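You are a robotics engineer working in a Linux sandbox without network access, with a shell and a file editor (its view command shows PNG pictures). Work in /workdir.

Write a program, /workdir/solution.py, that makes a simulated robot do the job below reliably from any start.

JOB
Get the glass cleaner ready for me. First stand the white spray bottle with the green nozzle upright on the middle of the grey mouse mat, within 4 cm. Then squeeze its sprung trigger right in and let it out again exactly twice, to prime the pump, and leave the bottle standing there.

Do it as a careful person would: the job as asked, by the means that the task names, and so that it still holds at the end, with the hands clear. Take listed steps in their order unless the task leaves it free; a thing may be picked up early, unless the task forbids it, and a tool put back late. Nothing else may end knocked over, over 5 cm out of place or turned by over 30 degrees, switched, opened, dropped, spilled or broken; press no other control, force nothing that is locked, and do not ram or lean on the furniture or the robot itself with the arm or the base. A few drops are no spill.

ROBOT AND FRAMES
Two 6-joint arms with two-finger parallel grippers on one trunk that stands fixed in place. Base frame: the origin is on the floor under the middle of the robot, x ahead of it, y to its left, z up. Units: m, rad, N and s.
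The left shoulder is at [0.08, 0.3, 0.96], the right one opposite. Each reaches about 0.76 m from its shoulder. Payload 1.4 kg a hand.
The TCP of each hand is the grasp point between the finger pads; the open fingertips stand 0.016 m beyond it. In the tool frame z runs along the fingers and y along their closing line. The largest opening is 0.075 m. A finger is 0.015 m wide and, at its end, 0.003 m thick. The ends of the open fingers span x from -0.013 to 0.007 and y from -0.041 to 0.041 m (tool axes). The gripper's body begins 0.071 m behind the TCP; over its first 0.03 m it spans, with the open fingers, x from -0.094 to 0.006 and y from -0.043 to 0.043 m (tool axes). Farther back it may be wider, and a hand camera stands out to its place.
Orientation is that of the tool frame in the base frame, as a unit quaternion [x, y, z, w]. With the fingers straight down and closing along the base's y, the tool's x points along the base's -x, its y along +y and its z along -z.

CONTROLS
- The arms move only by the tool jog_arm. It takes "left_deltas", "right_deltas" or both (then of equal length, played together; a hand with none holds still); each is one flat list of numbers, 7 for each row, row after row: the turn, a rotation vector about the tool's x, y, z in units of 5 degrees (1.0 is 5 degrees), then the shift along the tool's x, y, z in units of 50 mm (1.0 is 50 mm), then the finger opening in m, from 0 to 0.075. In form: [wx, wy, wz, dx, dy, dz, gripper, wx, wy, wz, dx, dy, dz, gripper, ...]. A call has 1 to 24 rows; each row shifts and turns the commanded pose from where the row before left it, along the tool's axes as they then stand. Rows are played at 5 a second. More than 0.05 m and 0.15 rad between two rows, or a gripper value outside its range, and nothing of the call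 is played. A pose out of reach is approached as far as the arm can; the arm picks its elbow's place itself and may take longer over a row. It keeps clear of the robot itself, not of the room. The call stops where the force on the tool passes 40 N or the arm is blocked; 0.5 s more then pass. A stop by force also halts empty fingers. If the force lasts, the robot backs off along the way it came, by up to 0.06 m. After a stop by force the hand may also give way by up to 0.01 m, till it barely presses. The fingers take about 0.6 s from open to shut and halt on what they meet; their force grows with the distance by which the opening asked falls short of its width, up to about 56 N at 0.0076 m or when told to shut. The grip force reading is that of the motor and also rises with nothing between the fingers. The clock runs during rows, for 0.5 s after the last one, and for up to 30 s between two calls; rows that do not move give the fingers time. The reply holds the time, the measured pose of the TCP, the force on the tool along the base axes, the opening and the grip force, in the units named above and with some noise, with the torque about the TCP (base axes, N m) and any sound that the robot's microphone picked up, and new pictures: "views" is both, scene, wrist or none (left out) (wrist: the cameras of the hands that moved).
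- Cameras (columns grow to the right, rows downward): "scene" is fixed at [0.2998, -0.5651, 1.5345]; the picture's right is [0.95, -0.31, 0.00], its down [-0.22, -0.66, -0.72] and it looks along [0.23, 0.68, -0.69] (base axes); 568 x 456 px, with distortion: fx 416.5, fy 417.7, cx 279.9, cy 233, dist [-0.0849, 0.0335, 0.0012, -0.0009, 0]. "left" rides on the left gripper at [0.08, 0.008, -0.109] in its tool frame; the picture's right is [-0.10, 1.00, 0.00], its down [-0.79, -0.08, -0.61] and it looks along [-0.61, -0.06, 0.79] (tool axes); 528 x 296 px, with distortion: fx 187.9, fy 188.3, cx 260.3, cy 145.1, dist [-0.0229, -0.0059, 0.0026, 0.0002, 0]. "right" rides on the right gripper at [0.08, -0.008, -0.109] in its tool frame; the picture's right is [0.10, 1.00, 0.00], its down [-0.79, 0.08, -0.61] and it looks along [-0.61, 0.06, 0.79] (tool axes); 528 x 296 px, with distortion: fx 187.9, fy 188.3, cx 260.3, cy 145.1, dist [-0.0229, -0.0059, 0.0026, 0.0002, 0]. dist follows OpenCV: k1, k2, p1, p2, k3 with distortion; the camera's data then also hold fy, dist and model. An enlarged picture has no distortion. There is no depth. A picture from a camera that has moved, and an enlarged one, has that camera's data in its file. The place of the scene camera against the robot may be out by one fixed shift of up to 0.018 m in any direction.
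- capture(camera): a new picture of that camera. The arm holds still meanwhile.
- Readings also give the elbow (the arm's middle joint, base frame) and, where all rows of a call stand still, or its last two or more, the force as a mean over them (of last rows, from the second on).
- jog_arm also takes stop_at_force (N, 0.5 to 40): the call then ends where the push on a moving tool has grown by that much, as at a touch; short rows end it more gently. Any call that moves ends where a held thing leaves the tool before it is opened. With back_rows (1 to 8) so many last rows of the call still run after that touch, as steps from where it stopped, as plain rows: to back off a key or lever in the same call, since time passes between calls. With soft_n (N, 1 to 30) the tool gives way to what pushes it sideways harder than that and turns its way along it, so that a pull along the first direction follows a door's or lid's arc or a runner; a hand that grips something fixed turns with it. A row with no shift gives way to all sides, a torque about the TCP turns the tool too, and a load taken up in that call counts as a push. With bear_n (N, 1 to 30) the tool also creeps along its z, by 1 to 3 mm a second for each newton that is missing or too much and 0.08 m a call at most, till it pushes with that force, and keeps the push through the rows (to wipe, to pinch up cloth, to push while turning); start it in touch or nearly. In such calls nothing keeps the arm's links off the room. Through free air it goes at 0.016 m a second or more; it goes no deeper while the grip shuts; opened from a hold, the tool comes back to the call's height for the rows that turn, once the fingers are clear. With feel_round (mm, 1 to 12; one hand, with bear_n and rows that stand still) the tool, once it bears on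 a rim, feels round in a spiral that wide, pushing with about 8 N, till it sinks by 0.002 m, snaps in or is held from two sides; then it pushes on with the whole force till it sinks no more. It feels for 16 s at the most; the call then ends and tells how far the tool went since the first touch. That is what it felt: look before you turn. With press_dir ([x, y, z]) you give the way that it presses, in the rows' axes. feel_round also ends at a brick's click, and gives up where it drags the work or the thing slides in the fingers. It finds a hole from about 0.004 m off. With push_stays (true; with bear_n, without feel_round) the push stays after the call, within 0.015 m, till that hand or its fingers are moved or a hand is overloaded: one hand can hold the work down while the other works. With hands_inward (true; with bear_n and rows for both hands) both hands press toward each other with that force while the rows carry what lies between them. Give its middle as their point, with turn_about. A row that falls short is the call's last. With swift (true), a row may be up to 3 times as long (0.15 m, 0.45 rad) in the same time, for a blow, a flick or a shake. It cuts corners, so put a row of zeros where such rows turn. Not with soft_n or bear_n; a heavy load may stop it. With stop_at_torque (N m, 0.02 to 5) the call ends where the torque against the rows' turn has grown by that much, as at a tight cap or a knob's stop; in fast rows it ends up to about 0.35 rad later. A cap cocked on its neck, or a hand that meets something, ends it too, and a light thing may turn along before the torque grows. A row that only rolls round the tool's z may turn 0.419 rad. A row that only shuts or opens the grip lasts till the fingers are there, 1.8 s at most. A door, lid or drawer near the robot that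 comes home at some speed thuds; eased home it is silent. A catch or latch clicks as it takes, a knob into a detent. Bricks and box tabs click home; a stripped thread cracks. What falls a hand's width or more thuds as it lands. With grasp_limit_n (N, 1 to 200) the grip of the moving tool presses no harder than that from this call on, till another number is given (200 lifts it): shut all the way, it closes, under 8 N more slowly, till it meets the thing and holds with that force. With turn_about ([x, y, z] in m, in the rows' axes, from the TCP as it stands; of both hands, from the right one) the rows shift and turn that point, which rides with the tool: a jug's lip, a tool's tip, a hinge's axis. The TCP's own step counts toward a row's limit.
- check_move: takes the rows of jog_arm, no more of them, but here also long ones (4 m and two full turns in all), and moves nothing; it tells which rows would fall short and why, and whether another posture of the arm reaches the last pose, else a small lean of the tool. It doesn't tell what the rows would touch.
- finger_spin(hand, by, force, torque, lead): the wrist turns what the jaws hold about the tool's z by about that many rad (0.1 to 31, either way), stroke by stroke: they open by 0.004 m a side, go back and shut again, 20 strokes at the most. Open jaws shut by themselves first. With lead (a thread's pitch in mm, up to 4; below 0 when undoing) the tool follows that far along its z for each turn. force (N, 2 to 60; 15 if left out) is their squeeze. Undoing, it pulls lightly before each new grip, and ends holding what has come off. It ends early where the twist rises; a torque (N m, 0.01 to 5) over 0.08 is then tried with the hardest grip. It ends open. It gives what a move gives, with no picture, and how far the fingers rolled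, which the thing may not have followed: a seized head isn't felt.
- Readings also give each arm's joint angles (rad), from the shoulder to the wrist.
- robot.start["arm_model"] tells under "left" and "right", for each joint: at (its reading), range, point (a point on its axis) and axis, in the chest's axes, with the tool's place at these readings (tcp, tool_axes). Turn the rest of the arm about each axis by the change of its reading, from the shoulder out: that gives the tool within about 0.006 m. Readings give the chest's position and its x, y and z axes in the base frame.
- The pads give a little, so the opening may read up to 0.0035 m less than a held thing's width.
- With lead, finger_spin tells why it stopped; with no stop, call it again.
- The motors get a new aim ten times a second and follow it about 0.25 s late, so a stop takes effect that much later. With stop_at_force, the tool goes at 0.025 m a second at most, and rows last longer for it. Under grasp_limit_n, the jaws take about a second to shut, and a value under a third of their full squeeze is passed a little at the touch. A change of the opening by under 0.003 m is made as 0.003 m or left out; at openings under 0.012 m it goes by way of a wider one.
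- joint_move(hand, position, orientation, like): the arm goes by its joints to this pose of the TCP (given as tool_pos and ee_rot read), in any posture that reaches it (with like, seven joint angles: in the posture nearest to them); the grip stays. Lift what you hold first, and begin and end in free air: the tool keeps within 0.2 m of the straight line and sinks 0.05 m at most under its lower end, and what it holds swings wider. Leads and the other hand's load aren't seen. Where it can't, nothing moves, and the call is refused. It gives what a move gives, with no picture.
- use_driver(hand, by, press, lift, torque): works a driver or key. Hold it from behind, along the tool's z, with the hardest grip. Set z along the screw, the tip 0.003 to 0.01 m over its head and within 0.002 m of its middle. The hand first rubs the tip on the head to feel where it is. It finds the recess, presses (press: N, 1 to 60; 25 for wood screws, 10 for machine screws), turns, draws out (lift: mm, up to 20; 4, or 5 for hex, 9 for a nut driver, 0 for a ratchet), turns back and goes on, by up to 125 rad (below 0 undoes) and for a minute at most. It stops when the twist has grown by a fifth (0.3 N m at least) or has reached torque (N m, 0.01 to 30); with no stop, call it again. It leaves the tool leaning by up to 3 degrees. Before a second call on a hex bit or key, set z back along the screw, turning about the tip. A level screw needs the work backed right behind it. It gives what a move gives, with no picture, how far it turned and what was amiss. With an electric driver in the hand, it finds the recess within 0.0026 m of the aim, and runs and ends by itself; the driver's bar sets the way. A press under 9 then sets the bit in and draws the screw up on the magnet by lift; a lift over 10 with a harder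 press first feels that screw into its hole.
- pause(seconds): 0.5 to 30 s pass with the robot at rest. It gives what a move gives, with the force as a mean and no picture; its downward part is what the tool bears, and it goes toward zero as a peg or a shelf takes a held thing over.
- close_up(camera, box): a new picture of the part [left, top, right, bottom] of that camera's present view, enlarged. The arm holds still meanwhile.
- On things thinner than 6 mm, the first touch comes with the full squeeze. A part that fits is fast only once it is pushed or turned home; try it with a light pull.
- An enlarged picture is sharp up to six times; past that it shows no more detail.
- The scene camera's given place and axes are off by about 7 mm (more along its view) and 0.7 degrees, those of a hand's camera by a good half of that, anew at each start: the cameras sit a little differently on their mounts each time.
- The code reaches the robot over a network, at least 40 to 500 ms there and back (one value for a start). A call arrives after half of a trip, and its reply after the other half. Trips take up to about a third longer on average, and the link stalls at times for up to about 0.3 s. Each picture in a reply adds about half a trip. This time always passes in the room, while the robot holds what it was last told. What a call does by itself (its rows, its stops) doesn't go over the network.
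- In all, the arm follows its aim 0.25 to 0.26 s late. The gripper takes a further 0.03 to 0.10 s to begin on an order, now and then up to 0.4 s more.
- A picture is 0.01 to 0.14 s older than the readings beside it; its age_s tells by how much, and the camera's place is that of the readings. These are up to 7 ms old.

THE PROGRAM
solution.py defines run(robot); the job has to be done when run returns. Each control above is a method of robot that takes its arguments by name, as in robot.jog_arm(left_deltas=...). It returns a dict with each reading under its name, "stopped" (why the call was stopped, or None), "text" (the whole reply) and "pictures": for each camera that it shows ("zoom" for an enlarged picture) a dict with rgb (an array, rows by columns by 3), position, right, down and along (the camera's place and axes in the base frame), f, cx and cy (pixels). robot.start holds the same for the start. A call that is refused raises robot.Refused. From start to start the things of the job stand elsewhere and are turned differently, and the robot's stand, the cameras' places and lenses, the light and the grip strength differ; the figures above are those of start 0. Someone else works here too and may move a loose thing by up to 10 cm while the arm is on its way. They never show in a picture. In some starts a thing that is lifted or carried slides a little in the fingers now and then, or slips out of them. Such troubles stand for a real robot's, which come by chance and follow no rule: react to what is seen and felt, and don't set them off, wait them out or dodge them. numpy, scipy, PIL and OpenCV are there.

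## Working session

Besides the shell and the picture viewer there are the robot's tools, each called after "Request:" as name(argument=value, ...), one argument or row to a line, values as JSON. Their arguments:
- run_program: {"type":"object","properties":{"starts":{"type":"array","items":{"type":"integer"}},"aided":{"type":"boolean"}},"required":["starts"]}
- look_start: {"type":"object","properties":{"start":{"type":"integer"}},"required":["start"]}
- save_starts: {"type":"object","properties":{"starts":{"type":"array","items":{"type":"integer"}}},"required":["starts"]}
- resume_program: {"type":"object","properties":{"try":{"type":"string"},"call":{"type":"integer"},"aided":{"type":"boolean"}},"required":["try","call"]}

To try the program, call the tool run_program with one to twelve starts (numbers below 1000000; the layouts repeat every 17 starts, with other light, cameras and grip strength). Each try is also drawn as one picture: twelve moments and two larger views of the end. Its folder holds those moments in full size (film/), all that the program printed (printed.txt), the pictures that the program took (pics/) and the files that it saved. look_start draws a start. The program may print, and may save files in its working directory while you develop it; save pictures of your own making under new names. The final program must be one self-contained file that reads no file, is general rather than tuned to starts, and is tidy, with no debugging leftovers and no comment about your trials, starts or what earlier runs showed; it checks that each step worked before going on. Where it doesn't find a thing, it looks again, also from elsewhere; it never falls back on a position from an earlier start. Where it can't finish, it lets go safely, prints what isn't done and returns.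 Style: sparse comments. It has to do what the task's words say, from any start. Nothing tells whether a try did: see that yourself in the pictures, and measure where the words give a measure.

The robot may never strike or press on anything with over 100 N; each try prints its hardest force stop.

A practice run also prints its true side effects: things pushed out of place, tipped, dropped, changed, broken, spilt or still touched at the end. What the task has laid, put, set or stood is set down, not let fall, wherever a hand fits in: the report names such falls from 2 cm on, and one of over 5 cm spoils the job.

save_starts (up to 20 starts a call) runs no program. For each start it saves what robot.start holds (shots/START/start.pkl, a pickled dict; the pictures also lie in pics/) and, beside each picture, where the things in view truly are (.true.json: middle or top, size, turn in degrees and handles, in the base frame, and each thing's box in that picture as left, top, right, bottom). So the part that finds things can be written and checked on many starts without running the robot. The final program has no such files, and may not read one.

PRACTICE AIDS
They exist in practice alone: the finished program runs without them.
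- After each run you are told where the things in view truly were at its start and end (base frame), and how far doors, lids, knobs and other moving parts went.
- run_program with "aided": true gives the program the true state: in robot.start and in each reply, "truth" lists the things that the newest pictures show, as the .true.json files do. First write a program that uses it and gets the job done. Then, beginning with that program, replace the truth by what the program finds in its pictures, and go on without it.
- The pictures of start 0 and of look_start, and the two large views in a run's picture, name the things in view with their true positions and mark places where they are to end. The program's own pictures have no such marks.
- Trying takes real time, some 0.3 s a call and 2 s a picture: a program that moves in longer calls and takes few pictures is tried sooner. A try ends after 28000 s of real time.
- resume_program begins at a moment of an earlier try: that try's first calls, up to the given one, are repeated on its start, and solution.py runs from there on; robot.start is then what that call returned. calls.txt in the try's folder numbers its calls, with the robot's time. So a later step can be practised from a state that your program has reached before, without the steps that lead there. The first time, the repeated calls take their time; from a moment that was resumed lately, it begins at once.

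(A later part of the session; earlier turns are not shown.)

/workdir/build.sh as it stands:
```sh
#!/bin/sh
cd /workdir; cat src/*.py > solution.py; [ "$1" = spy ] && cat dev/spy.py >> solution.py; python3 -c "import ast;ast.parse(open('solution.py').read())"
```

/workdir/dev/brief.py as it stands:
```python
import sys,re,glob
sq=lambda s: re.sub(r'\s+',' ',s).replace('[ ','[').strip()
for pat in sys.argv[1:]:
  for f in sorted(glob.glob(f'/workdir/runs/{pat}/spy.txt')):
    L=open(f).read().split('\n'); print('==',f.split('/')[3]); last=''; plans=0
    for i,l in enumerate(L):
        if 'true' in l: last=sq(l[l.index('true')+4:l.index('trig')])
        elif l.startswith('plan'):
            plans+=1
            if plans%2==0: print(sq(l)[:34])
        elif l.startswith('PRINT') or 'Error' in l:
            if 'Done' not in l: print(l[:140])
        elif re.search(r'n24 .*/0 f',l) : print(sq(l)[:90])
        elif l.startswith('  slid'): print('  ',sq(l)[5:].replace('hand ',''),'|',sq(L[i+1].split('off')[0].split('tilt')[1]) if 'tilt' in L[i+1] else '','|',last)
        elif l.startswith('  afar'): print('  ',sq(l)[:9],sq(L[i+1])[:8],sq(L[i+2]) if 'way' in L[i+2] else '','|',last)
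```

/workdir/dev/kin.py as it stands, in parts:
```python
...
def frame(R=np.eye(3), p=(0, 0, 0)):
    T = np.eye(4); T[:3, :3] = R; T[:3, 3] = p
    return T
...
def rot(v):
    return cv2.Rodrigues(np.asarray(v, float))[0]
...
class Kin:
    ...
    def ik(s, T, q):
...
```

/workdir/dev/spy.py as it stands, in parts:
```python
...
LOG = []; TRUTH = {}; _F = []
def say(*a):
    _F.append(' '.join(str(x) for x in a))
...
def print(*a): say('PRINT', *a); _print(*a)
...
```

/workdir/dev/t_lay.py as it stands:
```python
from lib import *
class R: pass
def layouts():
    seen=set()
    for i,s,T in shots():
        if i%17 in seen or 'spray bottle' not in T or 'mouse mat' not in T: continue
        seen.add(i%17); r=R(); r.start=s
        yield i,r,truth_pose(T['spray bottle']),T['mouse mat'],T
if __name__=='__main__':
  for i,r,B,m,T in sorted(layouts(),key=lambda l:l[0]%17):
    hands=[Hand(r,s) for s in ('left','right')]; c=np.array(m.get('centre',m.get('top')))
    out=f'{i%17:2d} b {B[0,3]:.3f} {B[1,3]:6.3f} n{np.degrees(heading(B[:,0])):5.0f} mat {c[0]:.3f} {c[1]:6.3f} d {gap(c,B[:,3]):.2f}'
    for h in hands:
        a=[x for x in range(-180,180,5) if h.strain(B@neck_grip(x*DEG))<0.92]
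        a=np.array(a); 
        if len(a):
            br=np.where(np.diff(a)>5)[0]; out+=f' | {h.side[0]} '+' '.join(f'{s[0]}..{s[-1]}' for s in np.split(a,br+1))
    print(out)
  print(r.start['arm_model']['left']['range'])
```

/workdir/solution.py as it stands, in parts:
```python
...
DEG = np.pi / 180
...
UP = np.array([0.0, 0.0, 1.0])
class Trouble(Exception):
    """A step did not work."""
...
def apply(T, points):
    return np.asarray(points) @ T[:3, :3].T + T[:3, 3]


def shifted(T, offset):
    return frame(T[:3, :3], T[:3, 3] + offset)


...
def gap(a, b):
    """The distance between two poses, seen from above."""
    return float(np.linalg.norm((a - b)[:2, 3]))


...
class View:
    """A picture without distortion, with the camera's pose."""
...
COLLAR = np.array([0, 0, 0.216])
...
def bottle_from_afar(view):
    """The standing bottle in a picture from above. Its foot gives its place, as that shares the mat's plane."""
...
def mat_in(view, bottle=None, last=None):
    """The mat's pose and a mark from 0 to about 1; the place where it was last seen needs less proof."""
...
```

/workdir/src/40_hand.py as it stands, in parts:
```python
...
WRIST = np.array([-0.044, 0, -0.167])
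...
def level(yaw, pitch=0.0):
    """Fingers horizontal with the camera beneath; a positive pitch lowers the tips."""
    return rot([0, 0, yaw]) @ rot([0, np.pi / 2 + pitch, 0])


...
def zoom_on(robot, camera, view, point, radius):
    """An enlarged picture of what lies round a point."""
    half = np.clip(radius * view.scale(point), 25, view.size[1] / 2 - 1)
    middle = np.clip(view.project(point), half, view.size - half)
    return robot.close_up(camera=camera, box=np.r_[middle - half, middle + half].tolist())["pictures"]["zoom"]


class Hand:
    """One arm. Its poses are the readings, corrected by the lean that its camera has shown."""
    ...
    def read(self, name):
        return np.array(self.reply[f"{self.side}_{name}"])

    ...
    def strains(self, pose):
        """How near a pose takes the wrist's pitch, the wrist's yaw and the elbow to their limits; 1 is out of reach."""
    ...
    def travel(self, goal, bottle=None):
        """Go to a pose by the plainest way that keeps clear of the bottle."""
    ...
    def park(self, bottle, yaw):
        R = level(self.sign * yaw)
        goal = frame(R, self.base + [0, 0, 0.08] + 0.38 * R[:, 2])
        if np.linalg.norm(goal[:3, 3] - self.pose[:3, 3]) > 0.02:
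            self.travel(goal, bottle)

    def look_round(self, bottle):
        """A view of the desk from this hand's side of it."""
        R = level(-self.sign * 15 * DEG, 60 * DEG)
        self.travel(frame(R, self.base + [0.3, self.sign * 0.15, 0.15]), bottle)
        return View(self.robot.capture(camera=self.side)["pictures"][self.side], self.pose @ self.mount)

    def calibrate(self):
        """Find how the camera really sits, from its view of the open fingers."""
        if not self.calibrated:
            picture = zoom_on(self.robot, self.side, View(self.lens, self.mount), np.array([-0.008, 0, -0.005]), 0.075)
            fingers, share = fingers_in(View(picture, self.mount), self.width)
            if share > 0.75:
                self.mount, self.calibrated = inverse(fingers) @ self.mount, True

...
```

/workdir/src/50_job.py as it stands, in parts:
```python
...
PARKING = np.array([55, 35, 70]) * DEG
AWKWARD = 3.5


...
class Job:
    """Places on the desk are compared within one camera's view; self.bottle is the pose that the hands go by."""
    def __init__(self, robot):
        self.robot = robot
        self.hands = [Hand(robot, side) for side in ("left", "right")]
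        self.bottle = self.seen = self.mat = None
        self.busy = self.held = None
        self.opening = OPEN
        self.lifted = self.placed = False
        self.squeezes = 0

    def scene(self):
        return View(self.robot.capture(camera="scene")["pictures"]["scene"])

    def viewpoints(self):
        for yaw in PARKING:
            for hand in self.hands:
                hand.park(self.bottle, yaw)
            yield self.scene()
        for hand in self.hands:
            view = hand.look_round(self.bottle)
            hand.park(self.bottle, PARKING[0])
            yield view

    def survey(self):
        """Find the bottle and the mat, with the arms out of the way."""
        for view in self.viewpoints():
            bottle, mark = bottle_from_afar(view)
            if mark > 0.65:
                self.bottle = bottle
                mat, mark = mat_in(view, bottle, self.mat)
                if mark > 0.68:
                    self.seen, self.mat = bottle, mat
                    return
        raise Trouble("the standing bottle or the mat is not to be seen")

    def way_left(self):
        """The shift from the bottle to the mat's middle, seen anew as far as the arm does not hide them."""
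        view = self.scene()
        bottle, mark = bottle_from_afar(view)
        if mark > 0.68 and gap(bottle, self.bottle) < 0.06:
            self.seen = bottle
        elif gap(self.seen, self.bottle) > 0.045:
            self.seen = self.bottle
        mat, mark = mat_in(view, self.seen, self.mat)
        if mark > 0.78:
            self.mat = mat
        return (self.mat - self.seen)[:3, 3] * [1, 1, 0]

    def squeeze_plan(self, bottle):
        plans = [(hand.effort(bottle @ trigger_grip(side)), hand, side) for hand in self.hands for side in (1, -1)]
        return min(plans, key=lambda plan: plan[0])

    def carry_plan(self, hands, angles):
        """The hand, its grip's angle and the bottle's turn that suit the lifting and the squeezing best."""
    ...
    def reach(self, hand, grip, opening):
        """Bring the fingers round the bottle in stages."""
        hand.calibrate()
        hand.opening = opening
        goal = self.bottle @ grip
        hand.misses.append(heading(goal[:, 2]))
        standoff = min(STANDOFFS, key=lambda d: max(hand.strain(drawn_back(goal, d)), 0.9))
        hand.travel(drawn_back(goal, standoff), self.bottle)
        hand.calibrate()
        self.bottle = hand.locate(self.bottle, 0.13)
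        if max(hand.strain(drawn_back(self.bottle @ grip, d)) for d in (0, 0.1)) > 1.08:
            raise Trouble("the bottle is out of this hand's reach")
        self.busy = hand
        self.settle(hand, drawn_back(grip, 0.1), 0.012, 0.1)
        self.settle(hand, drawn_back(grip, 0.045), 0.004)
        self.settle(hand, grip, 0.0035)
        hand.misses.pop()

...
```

View /workdir/pics/a.png

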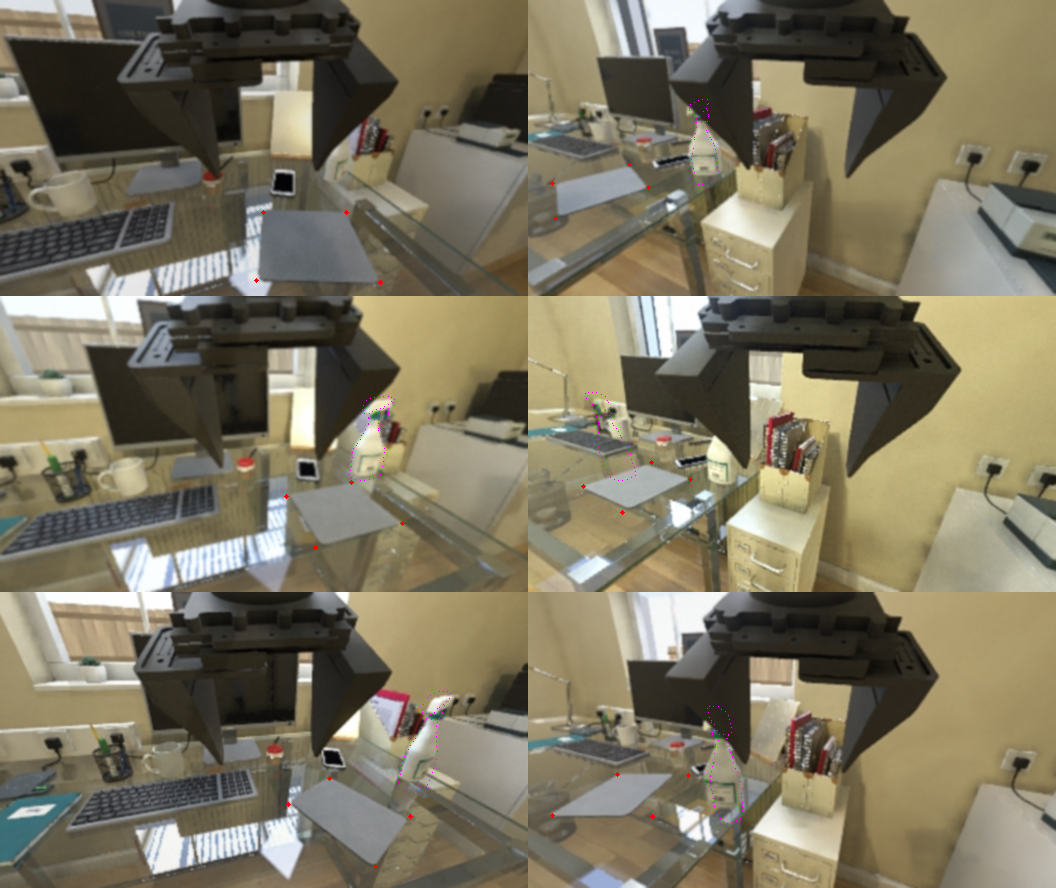

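```bash
cd /workdir; python3 - <<'EOF'
p='src/40_hand.py'; s=open(p).read()
a=s.index('    def look_round('); b=s.index('    def calibrate(')
s=s[:a]+'''    def look_round(self, bottle, yaw):
        """A view of the desk from this hand's side of it, turned inward by yaw."""
        self.calibrate()
        R = level(-self.sign * yaw, 60 * DEG)
        self.travel(frame(R, self.base + [0.22, self.sign * 0.12, 0.29]) @ frame(p=-WRIST), bottle)
        return View(self.robot.capture(camera=self.side)["pictures"][self.side], self.pose @ self.mount)

'''+s[b:]
open(p,'w').write(s)
p='src/50_job.py'; s=open(p).read()
a=s.index('    def viewpoints('); b=s.index('    def squeeze_plan(')
s=s[:a]+'''    def viewpoints(self):
        for yaw in PARKING:
            for hand in self.hands:
                hand.park(self.bottle, yaw)
            yield "scene", self.scene()
        for hand in self.hands:
            for yaw in SWEEP:
                yield hand.side, hand.look_round(self.bottle, yaw)
            hand.park(self.bottle, PARKING[0])

    def survey(self):
        """Find the bottle and the mat in one view, with the arms out of the way."""
        for camera, view in self.viewpoints():
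            bottle, mark = bottle_from_afar(view)
            if 0.4 < mark < 0.72:
                picture = zoom_on(self.robot, camera, view, apply(bottle, 0.7 * COLLAR), 0.19)
                bottle, mark = bottle_from_afar(View(picture, view.pose))
            if mark > 0.65:
                self.bottle = bottle
                mat, mark = mat_in(view, bottle, self.mat)
                if mark > 0.68:
                    self.camera, self.seen, self.mat = camera, bottle, mat
                    return
        raise Trouble("the standing bottle or the mat is not to be seen")

    def way_left(self):
        """The shift from the bottle to the mat's middle, seen anew as far as the arm does not hide them."""
        if self.camera == "scene":
            view = self.scene()
            bottle, mark = bottle_from_afar(view)
            if mark > 0.68 and gap(bottle, self.bottle) < 0.06:
                self.seen = bottle
            elif gap(self.seen, self.bottle) > 0.045:
                self.seen = self.bottle
            mat, mark = mat_in(view, self.seen, self.mat)
            if mark > 0.78:
                self.mat = mat
        return (self.mat - self.seen)[:3, 3] * [1, 1, 0]

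'''+s[b:]
s=s.replace("AWKWARD = 3.5\n","SWEEP = np.array([15, 35, 55]) * DEG\nAWKWARD = 3.5\n")
s=s.replace("        self.bottle = self.seen = self.mat = None\n","        self.bottle = self.camera = self.seen = self.mat = None\n")
s=s.replace('''        hand.calibrate()
        hand.opening = opening
''','''        for other in self.hands:
            if other is not hand:
                other.park(self.bottle, PARKING[0])
        hand.calibrate()
        hand.opening = opening
''')
open(p,'w').write(s)
EOF
cat > dev/inj_view.py <<'EOF'

_vp = Job.viewpoints
def _only_hands(self):
    for c, v in _vp(self):
        if c != 'scene': LOG[-1].update(pose=v.pose); yield c, v
Job.viewpoints = _only_hands
PARKING = PARKING[:1]
EOF
./build.sh spy; cat dev/inj_view.py >> solution.py; cd dev; python3 - <<'EOF'
from t_lay import *
import kin
i,r,B,m,T=next(layouts()); 
for side in ('left','right'):
    h=Hand(r,side); K=kin.Kin(r.start,side)
    for yaw in SWEEP:
        P=frame(level(-h.sign*yaw,60*DEG),h.base+[0.22,h.sign*.12,.29])@frame(p=-WRIST)
        print(P[:3,3],(P@h.mount)[:3,3],np.array(h.strains(P)),K.ik(P,[0,.3,0,1.2,.5,1.57,0]))
EOF
```

```text
[0.3237 0.4084 1.0835] [0.2059 0.4468 1.137 ] [-4.1201  0.5451  0.1777] [-0.4985 -0.1185  0.      1.541   1.3228  1.2189 -0.6888]
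[0.3171 0.3941 1.0835] [0.2195 0.4705 1.137 ] [-4.4015  0.7951  0.2445] [-0.4982 -0.0768  0.      1.4894  1.4772  1.1067 -1.0492]
[0.3059 0.3829 1.0835] [0.2404 0.4881 1.137 ] [-4.7532  1.0451  0.3187] None
[ 0.3237 -0.4082  1.0835] [ 0.2069 -0.4477  1.137 ] [-4.1201  0.5451  0.1777] [-0.4986 -0.1181  0.      1.5406  1.3228  1.2189 -0.689 ]
[ 0.3171 -0.3939  1.0835] [ 0.2208 -0.4709  1.137 ] [-4.4015  0.7951  0.2445] [-0.4982 -0.0763  0.      1.4889  1.4771  1.1067 -1.0493]
[ 0.3059 -0.3827  1.0835] [ 0.2418 -0.4881  1.137 ] [-4.7532  1.0451  0.3187] None
```

```bash
cd /workdir; python3 - <<'EOF'
p='src/40_hand.py'; s=open(p).read()
s=s.replace('''        R = level(-self.sign * yaw, 60 * DEG)
        self.travel(frame(R, self.base + [0.22, self.sign * 0.12, 0.29]) @ frame(p=-WRIST), bottle)
''','''        turned = frame(rot(-self.sign * yaw * UP), self.base)
        self.travel(turned @ frame(level(0, 60 * DEG), [0.21, 0, 0.3]) @ frame(p=-WRIST), bottle)
''')
open(p,'w').write(s)
p='src/50_job.py'; s=open(p).read()
s=s.replace("[15, 35, 55]","[15, 30, 45]")
open(p,'w').write(s)
EOF
./build.sh spy; cat dev/inj_view.py >> solution.py; cd dev; python3 - <<'EOF'
from t_lay import *
import kin
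i,r,B,m,T=next(layouts()); h=Hand(r,'left'); K=kin.Kin(r.start,'left')
for yaw in SWEEP:
    P=frame(rot(-h.sign*yaw*UP),h.base)@frame(level(0,60*DEG),[.21,0,.3])@frame(p=-WRIST)
    print(P[:3,3],(P@h.mount)[:3,3],np.array(h.strains(P)),K.ik(P,[0,.3,0,1.2,.5,1.57,0]))
EOF
```

```text
[0.3066 0.234  1.0935] [0.1887 0.2724 1.147 ] [-4.0022  0.      0.0411] [ 0.2619 -0.2829  0.      1.6427  1.2581  1.5709  0.0002]
[0.2811 0.1724 1.0935] [0.1772 0.24   1.147 ] [-4.0022  0.      0.0411] [ 0.524  -0.283   0.      1.643   1.2581  1.5711  0.0004]
[0.2405 0.1195 1.0935] [0.1576 0.2117 1.147 ] [-4.0022  0.      0.0411] [ 0.7856 -0.2829  0.      1.6428  1.2581  1.571   0.0003]
```

Request:
run_program(
  starts=[11,6,21],
  aided=true,
)

```text
start 11: the program ran to its end; ended at 212 s after 83 calls; force stops 0; side effects: none; picture: runs/028_start11/film.png
truly, at the start (base frame, m): spray bottle middle [0.729, -0.046, 0.935], turned 89.0 degrees; mouse mat middle [0.58, 0.17, 0.802], turned -90.0 degrees; spray bottle trigger middle [0.728, -0.082, 1.025], turned to -0.0 degrees (shut 0.0, open 20.0); yellow order book cover middle [0.701, 0.151, 0.63], turned to -0.0 degrees (shut 0.0, open 185.0); yellow order book middle [0.697, 0.15, 0.625], turned -6.0 degrees; mobile phone middle [0.8, 0.158, 0.805], turned -115.0 degrees; dial middle [0.83, 0.39, 0.848], turned to 0.0 degrees (shut 0.0, open 355.0); timer middle [0.83, 0.39, 0.817], turned -100.0 degrees
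truly, at the end (base frame, m): spray bottle middle [0.556, 0.16, 0.938], turned 118.0 degrees; mouse mat middle [0.58, 0.17, 0.802], turned -90.0 degrees; spray bottle trigger middle [0.573, 0.127, 1.029], turned to -0.0 degrees (shut 0.0, open 20.0)
truly, parts that move: spray bottle trigger turns from 0 (shut) to 20 (open) degrees: -0 at the start, -0 to 20 on the way, -0 at the end; yellow order book cover turns from 0 (shut) to 185 (open) degrees: -0 at the start, -0 to -0 on the way, -0 at the end; dial turns from 0 (shut) to 355 (open) degrees: 0 at the start, 0 to 0 on the way, 0 at the end; red hardback notebook cover turns from 0 (shut) to 185 (open) degrees: -0 at the start, -0 to -0 on the way, -0 at the end; lilac notebook cover turns from 0 (shut) to 180 (open) degrees: 0 at the start, 0 to 0 on the way, 0 at the end; white notebook cover turns from 0 (shut) to 180 (open) degrees: 0 at the start, 0 to 0 on the way, 0 at the end; tablet cover turns from 0 (shut) to 180 (open) degrees: -0 at the start, -0 to -0 on the way, -0 at the end; maroon notebook cover turns from 0 (shut) to 180 (open) degrees: 0 at the start, 0 to 0 on the way, 0 at the end
Done: the bottle stands on the middle of the mat and its pump is primed.

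start 6: the program ran to its end; ended at 132 s after 61 calls; force stops 0; side effects: none; picture: runs/028_start6/film.png
truly, at the start (base frame, m): spray bottle middle [0.752, -0.185, 0.935], turned -86.0 degrees; mouse mat middle [0.444, -0.043, 0.802], turned 92.0 degrees; spray bottle trigger middle [0.75, -0.148, 1.025], turned to -0.0 degrees (shut 0.0, open 20.0); dial middle [0.73, 0.24, 0.848], turned to 0.0 degrees (shut 0.0, open 355.0); keyboard middle [0.6, 0.565, 0.813], turned -88.0 degrees; timer middle [0.73, 0.24, 0.817], turned -100.0 degrees; mobile phone middle [0.7, 0.008, 0.805], turned -115.0 degrees; top drawer middle [0.701, -0.406, 0.595], slid to 0.0 (shut 0.0, open 0.3); yellow order book cover middle [0.601, 0.001, 0.63], turned to -0.0 degrees (shut 0.0, open 185.0); yellow order book middle [0.597, 0.0, 0.625], turned -6.0 degrees; red hardback notebook middle [0.84, -0.328, 0.864], turned 0.0 degrees; plastic folder middle [0.842, -0.303, 0.851], turned 0.0 degrees; lilac notebook middle [0.841, -0.349, 0.85], turned -1.0 degrees; maroon notebook middle [0.844, -0.311, 0.849], turned 0.0 degrees; red hardback notebook cover middle [0.843, -0.334, 0.865], turned to -0.0 degrees (shut 0.0, open 185.0)
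truly, at the end (base frame, m): spray bottle middle [0.431, -0.019, 0.938], turned -124.0 degrees; mouse mat middle [0.444, -0.043, 0.802], turned 92.0 degrees; spray bottle trigger middle [0.452, 0.011, 1.029], turned to -0.0 degrees (shut 0.0, open 20.0)
truly, parts that move: spray bottle trigger turns from 0 (shut) to 20 (open) degrees: -0 at the start, -0 to 20 on the way, -0 at the end; dial turns from 0 (shut) to 355 (open) degrees: 0 at the start, 0 to 0 on the way, 0 at the end; top drawer slides from 0 (shut) to 300 (open) mm: 0 at the start, 0 to 0 on the way, 0 at the end; yellow order book cover turns from 0 (shut) to 185 (open) degrees: -0 at the start, -0 to -0 on the way, -0 at the end; red hardback notebook cover turns from 0 (shut) to 185 (open) degrees: -0 at the start, -0 to -0 on the way, -0 at the end; lilac notebook cover turns from 0 (shut) to 180 (open) degrees: 0 at the start, 0 to 0 on the way, 0 at the end; white notebook cover turns from 0 (shut) to 180 (open) degrees: 0 at the start, 0 to 0 on the way, 0 at the end; red diary cover turns from 0 (shut) to 185 (open) degrees: -0 at the start, -0 to -0 on the way, -0 at the end
Done: the bottle stands on the middle of the mat and its pump is primed.

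start 21: the program ran to its end; ended at 371 s after 151 calls; force stops 0; side effects: none; picture: runs/028_start21/film.png
truly, at the start (base frame, m): spray bottle middle [0.627, -0.145, 0.935], turned 104.0 degrees; mouse mat middle [0.541, 0.181, 0.802], turned 24.0 degrees; spray bottle trigger middle [0.635, -0.181, 1.025], turned to -0.0 degrees (shut 0.0, open 20.0); dial middle [0.83, 0.29, 0.848], turned to 0.0 degrees (shut 0.0, open 355.0); timer middle [0.83, 0.29, 0.817], turned -100.0 degrees; keyboard middle [0.7, 0.615, 0.813], turned -88.0 degrees
truly, at the end (base frame, m): spray bottle middle [0.519, 0.173, 0.938], turned 125.0 degrees; mouse mat middle [0.541, 0.181, 0.802], turned 24.0 degrees; spray bottle trigger middle [0.539, 0.142, 1.029], turned to -0.0 degrees (shut 0.0, open 20.0)
truly, parts that move: spray bottle trigger turns from 0 (shut) to 20 (open) degrees: -0 at the start, -0 to 20 on the way, -0 at the end; dial turns from 0 (shut) to 355 (open) degrees: 0 at the start, 0 to 0 on the way, 0 at the end; red hardback notebook cover turns from 0 (shut) to 185 (open) degrees: -0 at the start, -0 to -0 on the way, -0 at the end; yellow order book cover turns from 0 (shut) to 185 (open) degrees: -0 at the start, -0 to -0 on the way, -0 at the end; maroon notebook cover turns from 0 (shut) to 180 (open) degrees: 0 at the start, 0 to 0 on the way, 0 at the end; lilac notebook cover turns from 0 (shut) to 180 (open) degrees: 0 at the start, 0 to 0 on the way, 0 at the end; white notebook cover turns from 0 (shut) to 180 (open) degrees: 0 at the start, 0 to 0 on the way, 0 at the end; tablet cover turns from 0 (shut) to 180 (open) degrees: -0 at the start, -0 to -0 on the way, -0 at the end
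Done: the bottle stands on the middle of the mat and its pump is primed.
```

```bash
cd /workdir; grep -E "plan|PRINT|afar|mat |near" runs/028_start21/spy.txt | grep -v true | tr -s ' ' | cut -c1-70 | paste - - - | cut -c1-190 | head -40
cat > dev/inj_move.py <<'EOF'

_sv = Job.survey; _n = [0]
def _moved(self):
    _sv(self); _n[0] += 1
    if _n[0] > 2: return
    a = (self.bottle[0, 3] * 1e5 + 2.0 * _n[0]) % 6.283; d = np.array([np.cos(a), np.sin(a), 0])
    if _n[0] == 1 and int(self.mat[0, 3] * 1e5) % 3 == 0:
        self.mat = shifted(self.mat, 0.1 * d); say('INJECT mat', d)
    elif _n[0] == 1:
        self.bottle = self.seen = shifted(self.bottle, 0.1 * d) @ frame(rot(0.4 * UP * np.sign(d[0]))); say('INJECT bottle', d)
Job.survey = _moved
EOF
./build.sh spy; cat dev/inj_move.py >> solution.py
```

```text
 afar 0.68 [ 660. -219.3 803. ] -87	 afar 0.63 [ 658.9 -237.8 803. ] -79	 afar 0.72 [ 704.5 -269.3 803. ] -91
 afar 0.62 [ 703.4 -260.5 803. ] -86	 afar 0.67 [ 716.8 -285.1 803. ] -97	 afar 0.55 [ 746.8 -316.4 803. ] -95
 afar 0.64 [ 593.3 -166.8 803. ] -53	 afar 0.89 [ 617.9 -162.6 803. ] -78	 mat 0.75 [525.1 123.5 802.8] 14
plan right grip 90 turn 20 from [ 617.9 -162.6 803. ] -78	 near 0.85	plan right grip 90 turn 20 from [ 635.8 -140.8 797.2] -78
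 afar 0.76 [569.1 95.5 803. ] -69	 mat 0.70 [605.1 149.2 803. ] 108	plan right grip 90 turn 10 from [569.1 95.5 803. ] -69
 near 0.82	plan right grip 90 turn 0 from [543.2 137.3 807.3] -61	 afar 0.79 [579.5 127.7 803. ] -81
 mat 0.73 [601.9 148.6 803. ] 107	plan right grip 95 turn 20 from [579.5 127.7 803. ] -81	 near 0.80
plan right grip 95 turn 10 from [548.4 165.9 808.2] -73	 afar 0.76 [598.8 142.5 803. ] -71	 mat 0.74 [560. 152.2 803.1] 20
plan right grip 90 turn 10 from [598.8 142.5 803. ] -71	 near 0.81	plan right grip 90 turn 10 from [566.3 182.5 808.2] -64
 afar 0.76 [554.7 146.5 803. ] -62	 mat 0.86 [558. 156.3 803. ] 18	 near 0.83
 afar 0.77 [554.8 143. 803. ] -64	 mat 0.85 [558.1 156.9 803. ] 18	PRINT Done: the bottle stands on the middle of the mat and its pump is
```

Request:
run_program(
  starts=[1,3,4,8,10,12],
  aided=true,
)

```text
start 1: the program ran to its end; ended at 137 s after 53 calls; force stops 0; side effects: none; picture: runs/029_start1/film.png
truly, at the start (base frame, m): spray bottle middle [0.654, -0.092, 0.935], turned 174.0 degrees; mouse mat middle [0.502, 0.199, 0.802], turned 88.0 degrees; spray bottle trigger middle [0.691, -0.096, 1.025], turned to -0.0 degrees (shut 0.0, open 20.0); dial middle [0.78, 0.34, 0.848], turned to 0.0 degrees (shut 0.0, open 355.0); timer middle [0.78, 0.34, 0.817], turned -100.0 degrees; mobile phone middle [0.75, 0.108, 0.805], turned -115.0 degrees; yellow order book cover middle [0.651, 0.101, 0.63], turned to -0.0 degrees (shut 0.0, open 185.0); yellow order book middle [0.647, 0.1, 0.625], turned -6.0 degrees
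truly, at the end (base frame, m): spray bottle middle [0.498, 0.186, 0.938], turned 162.0 degrees; mouse mat middle [0.502, 0.199, 0.802], turned 88.0 degrees; spray bottle trigger middle [0.532, 0.175, 1.029], turned to -0.0 degrees (shut 0.0, open 20.0)
truly, parts that move: spray bottle trigger turns from 0 (shut) to 20 (open) degrees: -0 at the start, -0 to 20 on the way, -0 at the end; dial turns from 0 (shut) to 355 (open) degrees: 0 at the start, 0 to 0 on the way, 0 at the end; yellow order book cover turns from 0 (shut) to 185 (open) degrees: -0 at the start, -0 to -0 on the way, -0 at the end; red hardback notebook cover turns from 0 (shut) to 185 (open) degrees: -0 at the start, -0 to -0 on the way, -0 at the end; maroon notebook cover turns from 0 (shut) to 180 (open) degrees: 0 at the start, 0 to 0 on the way, 0 at the end; tablet cover turns from 0 (shut) to 180 (open) degrees: -0 at the start, -0 to -0 on the way, -0 at the end; lilac notebook cover turns from 0 (shut) to 180 (open) degrees: 0 at the start, 0 to 0 on the way, 0 at the end
Done: the bottle stands on the middle of the mat and its pump is primed.

start 3: the program ran to its end; ended at 171 s after 57 calls; force stops 0; side effects: none; picture: runs/029_start3/film.png
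truly, at the start (base frame, m): spray bottle middle [0.692, -0.116, 0.935], turned -150.0 degrees; mouse mat middle [0.498, 0.096, 0.802], turned 105.0 degrees; spray bottle trigger middle [0.724, -0.097, 1.025], turned to -0.0 degrees (shut 0.0, open 20.0); dial middle [0.78, 0.34, 0.848], turned to 0.0 degrees (shut 0.0, open 355.0); timer middle [0.78, 0.34, 0.817], turned -100.0 degrees; mobile phone middle [0.75, 0.108, 0.805], turned -115.0 degrees; yellow order book cover middle [0.651, 0.101, 0.63], turned to -0.0 degrees (shut 0.0, open 185.0); yellow order book middle [0.647, 0.1, 0.625], turned -6.0 degrees
truly, at the end (base frame, m): spray bottle middle [0.501, 0.08, 0.938], turned 145.0 degrees; mouse mat middle [0.498, 0.096, 0.802], turned 105.0 degrees; spray bottle trigger middle [0.532, 0.059, 1.029], turned to -0.0 degrees (shut 0.0, open 20.0)
truly, parts that move: spray bottle trigger turns from 0 (shut) to 20 (open) degrees: -0 at the start, -0 to 20 on the way, -0 at the end; dial turns from 0 (shut) to 355 (open) degrees: 0 at the start, 0 to 0 on the way, 0 at the end; yellow order book cover turns from 0 (shut) to 185 (open) degrees: -0 at the start, -0 to -0 on the way, -0 at the end; red hardback notebook cover turns from 0 (shut) to 185 (open) degrees: -0 at the start, -0 to -0 on the way, -0 at the end; maroon notebook cover turns from 0 (shut) to 180 (open) degrees: 0 at the start, 0 to 0 on the way, 0 at the end; lilac notebook cover turns from 0 (shut) to 180 (open) degrees: 0 at the start, 0 to 0 on the way, 0 at the end; tablet cover turns from 0 (shut) to 180 (open) degrees: -0 at the start, -0 to -0 on the way, -0 at the end
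Done: the bottle stands on the middle of the mat and its pump is primed.

start 4: the program ran to its end; ended at 182 s after 73 calls; force stops 0; side effects: none; picture: runs/029_start4/film.png
truly, at the start (base frame, m): spray bottle middle [0.627, -0.145, 0.935], turned 104.0 degrees; mouse mat middle [0.541, 0.181, 0.802], turned 24.0 degrees; spray bottle trigger middle [0.635, -0.181, 1.025], turned to -0.0 degrees (shut 0.0, open 20.0); dial middle [0.83, 0.29, 0.848], turned to 0.0 degrees (shut 0.0, open 355.0); timer middle [0.83, 0.29, 0.817], turned -100.0 degrees; keyboard middle [0.7, 0.615, 0.813], turned -88.0 degrees
truly, at the end (base frame, m): spray bottle middle [0.539, 0.169, 0.938], turned 121.0 degrees; mouse mat middle [0.541, 0.181, 0.802], turned 24.0 degrees; spray bottle trigger middle [0.558, 0.138, 1.029], turned to -0.0 degrees (shut 0.0, open 20.0); computer mouse middle [0.48, 0.95, 0.819], turned -90.0 degrees
truly, parts that move: spray bottle trigger turns from 0 (shut) to 20 (open) degrees: -0 at the start, -0 to 20 on the way, -0 at the end; dial turns from 0 (shut) to 355 (open) degrees: 0 at the start, 0 to 0 on the way, 0 at the end; red hardback notebook cover turns from 0 (shut) to 185 (open) degrees: -0 at the start, -0 to -0 on the way, -0 at the end; maroon notebook cover turns from 0 (shut) to 180 (open) degrees: 0 at the start, 0 to 0 on the way, 0 at the end; lilac notebook cover turns from 0 (shut) to 180 (open) degrees: 0 at the start, 0 to 0 on the way, 0 at the end; yellow order book cover turns from 0 (shut) to 185 (open) degrees: -0 at the start, -0 to -0 on the way, -0 at the end; white notebook cover turns from 0 (shut) to 180 (open) degrees: 0 at the start, 0 to 0 on the way, 0 at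 the end; tablet cover turns from 0 (shut) to 180 (open) degrees: -0 at the start, -0 to -0 on the way, -0 at the end
Done: the bottle stands on the middle of the mat and its pump is primed.

start 8: the program ran to its end; ended at 195 s after 72 calls; force stops 0; side effects: none; picture: runs/029_start8/film.png
truly, at the start (base frame, m): spray bottle middle [0.692, -0.104, 0.935], turned -112.0 degrees; mouse mat middle [0.519, 0.229, 0.802], turned -109.0 degrees; spray bottle trigger middle [0.706, -0.07, 1.025], turned to -0.0 degrees (shut 0.0, open 20.0); dial middle [0.78, 0.34, 0.848], turned to 0.0 degrees (shut 0.0, open 355.0); timer middle [0.78, 0.34, 0.817], turned -100.0 degrees; mobile phone middle [0.75, 0.108, 0.805], turned -115.0 degrees; yellow order book cover middle [0.651, 0.101, 0.63], turned to -0.0 degrees (shut 0.0, open 185.0); yellow order book middle [0.647, 0.1, 0.625], turned -6.0 degrees
truly, at the end (base frame, m): spray bottle middle [0.514, 0.218, 0.938], turned -45.0 degrees; mouse mat middle [0.519, 0.229, 0.802], turned -109.0 degrees; spray bottle trigger middle [0.488, 0.244, 1.029], turned to -0.0 degrees (shut 0.0, open 20.0); keyboard middle [0.65, 0.665, 0.813], turned -88.0 degrees
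truly, parts that move: spray bottle trigger turns from 0 (shut) to 20 (open) degrees: -0 at the start, -0 to 20 on the way, -0 at the end; dial turns from 0 (shut) to 355 (open) degrees: 0 at the start, 0 to 0 on the way, 0 at the end; yellow order book cover turns from 0 (shut) to 185 (open) degrees: -0 at the start, -0 to -0 on the way, -0 at the end; red hardback notebook cover turns from 0 (shut) to 185 (open) degrees: -0 at the start, -0 to -0 on the way, -0 at the end; lilac notebook cover turns from 0 (shut) to 180 (open) degrees: 0 at the start, 0 to 0 on the way, 0 at the end; white notebook cover turns from 0 (shut) to 180 (open) degrees: 0 at the start, 0 to 0 on the way, 0 at the end; maroon notebook cover turns from 0 (shut) to 180 (open) degrees: 0 at the start, 0 to 0 on the way, 0 at the end; tablet cover turns from 0 (shut) to 180 (open) degrees: -0 at the start, -0 to -0 on the way, -0 at the end
Done: the bottle stands on the middle of the mat and its pump is primed.

start 10: the program ran to its end; ended at 216 s after 82 calls; force stops 0; side effects: none; picture: runs/029_start10/film.png
truly, at the start (base frame, m): spray bottle middle [0.677, -0.077, 0.935], turned -103.0 degrees; mouse mat middle [0.554, 0.207, 0.802], turned 90.0 degrees; spray bottle trigger middle [0.685, -0.041, 1.025], turned to -0.0 degrees (shut 0.0, open 20.0); yellow order book cover middle [0.701, 0.151, 0.63], turned to -0.0 degrees (shut 0.0, open 185.0); yellow order book middle [0.697, 0.15, 0.625], turned -6.0 degrees; mobile phone middle [0.8, 0.158, 0.805], turned -115.0 degrees; dial middle [0.83, 0.39, 0.848], turned to 0.0 degrees (shut 0.0, open 355.0); timer middle [0.83, 0.39, 0.817], turned -100.0 degrees
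truly, at the end (base frame, m): spray bottle middle [0.546, 0.206, 0.938], turned -70.0 degrees; mouse mat middle [0.554, 0.207, 0.802], turned 90.0 degrees; spray bottle trigger middle [0.534, 0.24, 1.029], turned to -0.0 degrees (shut 0.0, open 20.0)
truly, parts that move: spray bottle trigger turns from 0 (shut) to 20 (open) degrees: -0 at the start, -0 to 20 on the way, -0 at the end; yellow order book cover turns from 0 (shut) to 185 (open) degrees: -0 at the start, -0 to -0 on the way, -0 at the end; dial turns from 0 (shut) to 355 (open) degrees: 0 at the start, 0 to 0 on the way, 0 at the end; red hardback notebook cover turns from 0 (shut) to 185 (open) degrees: -0 at the start, -0 to -0 on the way, -0 at the end; white notebook cover turns from 0 (shut) to 180 (open) degrees: 0 at the start, 0 to 0 on the way, 0 at the end; tablet cover turns from 0 (shut) to 180 (open) degrees: -0 at the start, -0 to -0 on the way, -0 at the end
Starting again: the wrist cannot carry the bottle in this grip
Done: the bottle stands on the middle of the mat and its pump is primed.

start 12: the program ran to its end; ended at 148 s after 55 calls; force stops 0; side effects: none; picture: runs/029_start12/film.png
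truly, at the start (base frame, m): spray bottle middle [0.694, -0.085, 0.935], turned 153.0 degrees; mouse mat middle [0.519, 0.141, 0.802], turned 97.0 degrees; spray bottle trigger middle [0.727, -0.102, 1.025], turned to -0.0 degrees (shut 0.0, open 20.0); dial middle [0.78, 0.34, 0.848], turned to 0.0 degrees (shut 0.0, open 355.0); timer middle [0.78, 0.34, 0.817], turned -100.0 degrees; mobile phone middle [0.75, 0.108, 0.805], turned -115.0 degrees; yellow order book cover middle [0.651, 0.101, 0.63], turned to -0.0 degrees (shut 0.0, open 185.0); yellow order book middle [0.647, 0.1, 0.625], turned -6.0 degrees
truly, at the end (base frame, m): spray bottle middle [0.519, 0.135, 0.938], turned 129.0 degrees; mouse mat middle [0.519, 0.141, 0.802], turned 97.0 degrees; spray bottle trigger middle [0.542, 0.106, 1.029], turned to -0.0 degrees (shut 0.0, open 20.0); keyboard middle [0.65, 0.665, 0.813], turned -88.0 degrees
truly, parts that move: spray bottle trigger turns from 0 (shut) to 20 (open) degrees: -0 at the start, -0 to 20 on the way, -0 at the end; dial turns from 0 (shut) to 355 (open) degrees: 0 at the start, 0 to 0 on the way, 0 at the end; yellow order book cover turns from 0 (shut) to 185 (open) degrees: -0 at the start, -0 to -0 on the way, -0 at the end; red hardback notebook cover turns from 0 (shut) to 185 (open) degrees: -0 at the start, -0 to -0 on the way, -0 at the end; lilac notebook cover turns from 0 (shut) to 180 (open) degrees: 0 at the start, 0 to 0 on the way, 0 at the end; white notebook cover turns from 0 (shut) to 180 (open) degrees: 0 at the start, 0 to 0 on the way, 0 at the end; maroon notebook cover turns from 0 (shut) to 180 (open) degrees: 0 at the start, 0 to 0 on the way, 0 at the end; tablet cover turns from 0 (shut) to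 180 (open) degrees: -0 at the start, -0 to -0 on the way, -0 at the end
Done: the bottle stands on the middle of the mat and its pump is primed.
```

```bash
cd /workdir; for s in 1 3 4 8 10 12; do echo == $s; grep -E "INJECT|plan|PRINT|near" runs/029_start$s/spy.txt | tr -s ' ' | cut -c1-64 | paste -s -d'|' | cut -c1-520; done; python3 dev/brief.py 029_start10 | cut -c1-140 | head -24
```

```text
== 1
INJECT bottle [0.9 0.4 0. ]|plan right grip 30 turn -40 from [744.3 -11.6 803. ] 17| near 0.61| near 0.74|plan right grip 30 turn -10 from [648.8 -88.8 817.4] -6| near 0.89|PRINT Done: the bottle stands on the middle of the mat and its p
== 3
INJECT bottle [-0.9 0.3 0. ]|plan right grip 45 turn -40 from [598.2 -66.4 803. ] 7| near 0.76|plan right grip 45 turn -60 from [ 695.8 -103.4 805.1] 28| near 0.71|PRINT Done: the bottle stands on the middle of the mat and its p
== 4
INJECT mat [-0.4 -0.9 0. ]|plan right grip 90 turn 10 from [ 625.2 -129.8 803. ] -76| near 0.82|plan right grip 90 turn 20 from [ 636.1 -140.4 797.1] -78|plan right grip 90 turn 0 from [525. 175.3 803. ] -55| near 0.78|plan right grip 90 turn 0 from [533.5 163.1 804.5] -59| near 0.82|PRINT Done: the bottle stands on the middle of the mat and its p
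== 8
INJECT mat [-0.2 1. 0. ]|plan right grip -75 turn 60 from [ 688.8 -120.4 803. ] 67| near 0.85|plan right grip -75 turn 60 from [ 686.1 -103.6 810.2] 66|plan right grip -90 turn 0 from [511.2 192.5 803. ] 131| near 0.88|plan right grip -90 turn 0 from [509.5 212.8 820.6] 130| near 0.87|PRINT Done: the bottle stands on the middle of the mat and its p
== 10
INJECT mat [0.9 0.3 0. ]|plan left grip -95 turn 0 from [669.9 -86.4 803. ] 77| near 0.85|plan left grip -95 turn 0 from [674.7 -79.4 808.6] 78|PRINT Starting again: the wrist cannot carry the bottle in this |plan left grip -80 turn 20 from [621.5 245.7 803. ] 81| near 0.83|plan left grip -80 turn 20 from [629.6 246.1 809.2] 81| near 0.71|PRINT Done: the bottle stands on the middle of the mat and its p
== 12
INJECT mat [-0.9 0.3 0. ]|plan right grip 65 turn -10 from [ 686.5 -112.1 803. ] -27| near 0.83|plan right grip 65 turn -20 from [704. -77.3 796.1] -28| near 0.84|PRINT Done: the bottle stands on the middle of the mat and its p
== 029_start10
   afar 0.83 mat 0.86  | [677. -77. 935.] yaw 77.0 tilt 0
   afar 0.82 mat 0.76 way [-29. 323.5 0. ] | [677. -77. 935.] yaw 77.0 tilt 0
plan left grip -95 turn 0 from [67
   0.75 [4.2 0.1 184.5] yaw -94.8 pitch -3.8 roll 0.0 | [-0.2 0.2] | [677. -76. 935.] yaw 77.0 tilt 0
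#18 t50 l n24 p [643.7 243.6 999.6] F [-1.7 0. 1.2] w29.4/0 f48
   0.75 [7.7 0.6 187.2] yaw -98.9 pitch -9.7 roll 1.0 | [6.1 -0.8] | [644. 246. 940.] yaw 80.0 tilt 7
   0.79 [7.3 0.6 187.5] yaw -99.5 pitch -9.7 roll 0.9 | [0.6 -0.2] | [631. 248. 939.] yaw 80.0 tilt 1
   afar 0.83 mat 0.86 way [-75. -43. 0.] | [631. 248. 939.] yaw 80.0 tilt 1
PRINT Starting again: the wrist cannot carry the bottle in this grip
   0.80 [7.5 0.6 187.3] yaw -99.4 pitch -9.6 roll 1.0 | [0.5 -0.1] | [631. 248. 939.] yaw 80.0 tilt 1
   0.80 [7.3 0.5 187.4] yaw -99.4 pitch -9.5 roll 1.0 | [0.3 0.2] | [631. 248. 939.] yaw 80.0 tilt 1
   afar 0.85 mat 1.02  | [629. 249. 938.] yaw 80.0 tilt 0
   afar 0.82 mat 1.00 way [-75.6 -42. 0. ] | [629. 249. 938.] yaw 80.0 tilt 0
plan left grip -80 turn 20 from [6
   0.73 [3.1 0.4 186.8] yaw -79.3 pitch -2.8 roll 0.7 | [-0.5 0.1] | [629. 249. 938.] yaw 80.0 tilt 0
#42 t111 l n24 p [553.7 207.2 1002. ] F [1.3 -0.7 0.1] w32.1/0 f51
   0.71 [-1.5 0.5 192. ] yaw -82.5 pitch -7.1 roll 0.8 | [4.1 2. ] | [544. 210. 940.] yaw 104.0 tilt 5
   0.74 [-1.8 0.5 192.2] yaw -82.1 pitch -7.4 roll 0.6 | [1.1 0.7] | [536. 207. 939.] yaw 104.0 tilt 2
   afar 0.74 mat 1.02 way [22.3 1.2 0. ] | [536. 207. 939.] yaw 104.0 tilt 2
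#48 t127 l n24 p [559.9 206. 1001.6] F [-1.5 -0.3 0.9] w31.9/0 f51
   0.73 [-2.5 0.5 192.7] yaw -81.8 pitch -8.4 roll 0.2 | [1.8 0.3] | [554. 207. 939.] yaw 105.0 tilt 2
   0.74 [-2.5 0.4 192.6] yaw -81.7 pitch -8.5 roll 0.2 | [0.6 0.8] | [550. 208. 939.] yaw 105.0 tilt 1
   afar 0.71 mat 1.00 way [5.5 0.4 0. ] | [550. 208. 939.] yaw 105.0 tilt 1
```

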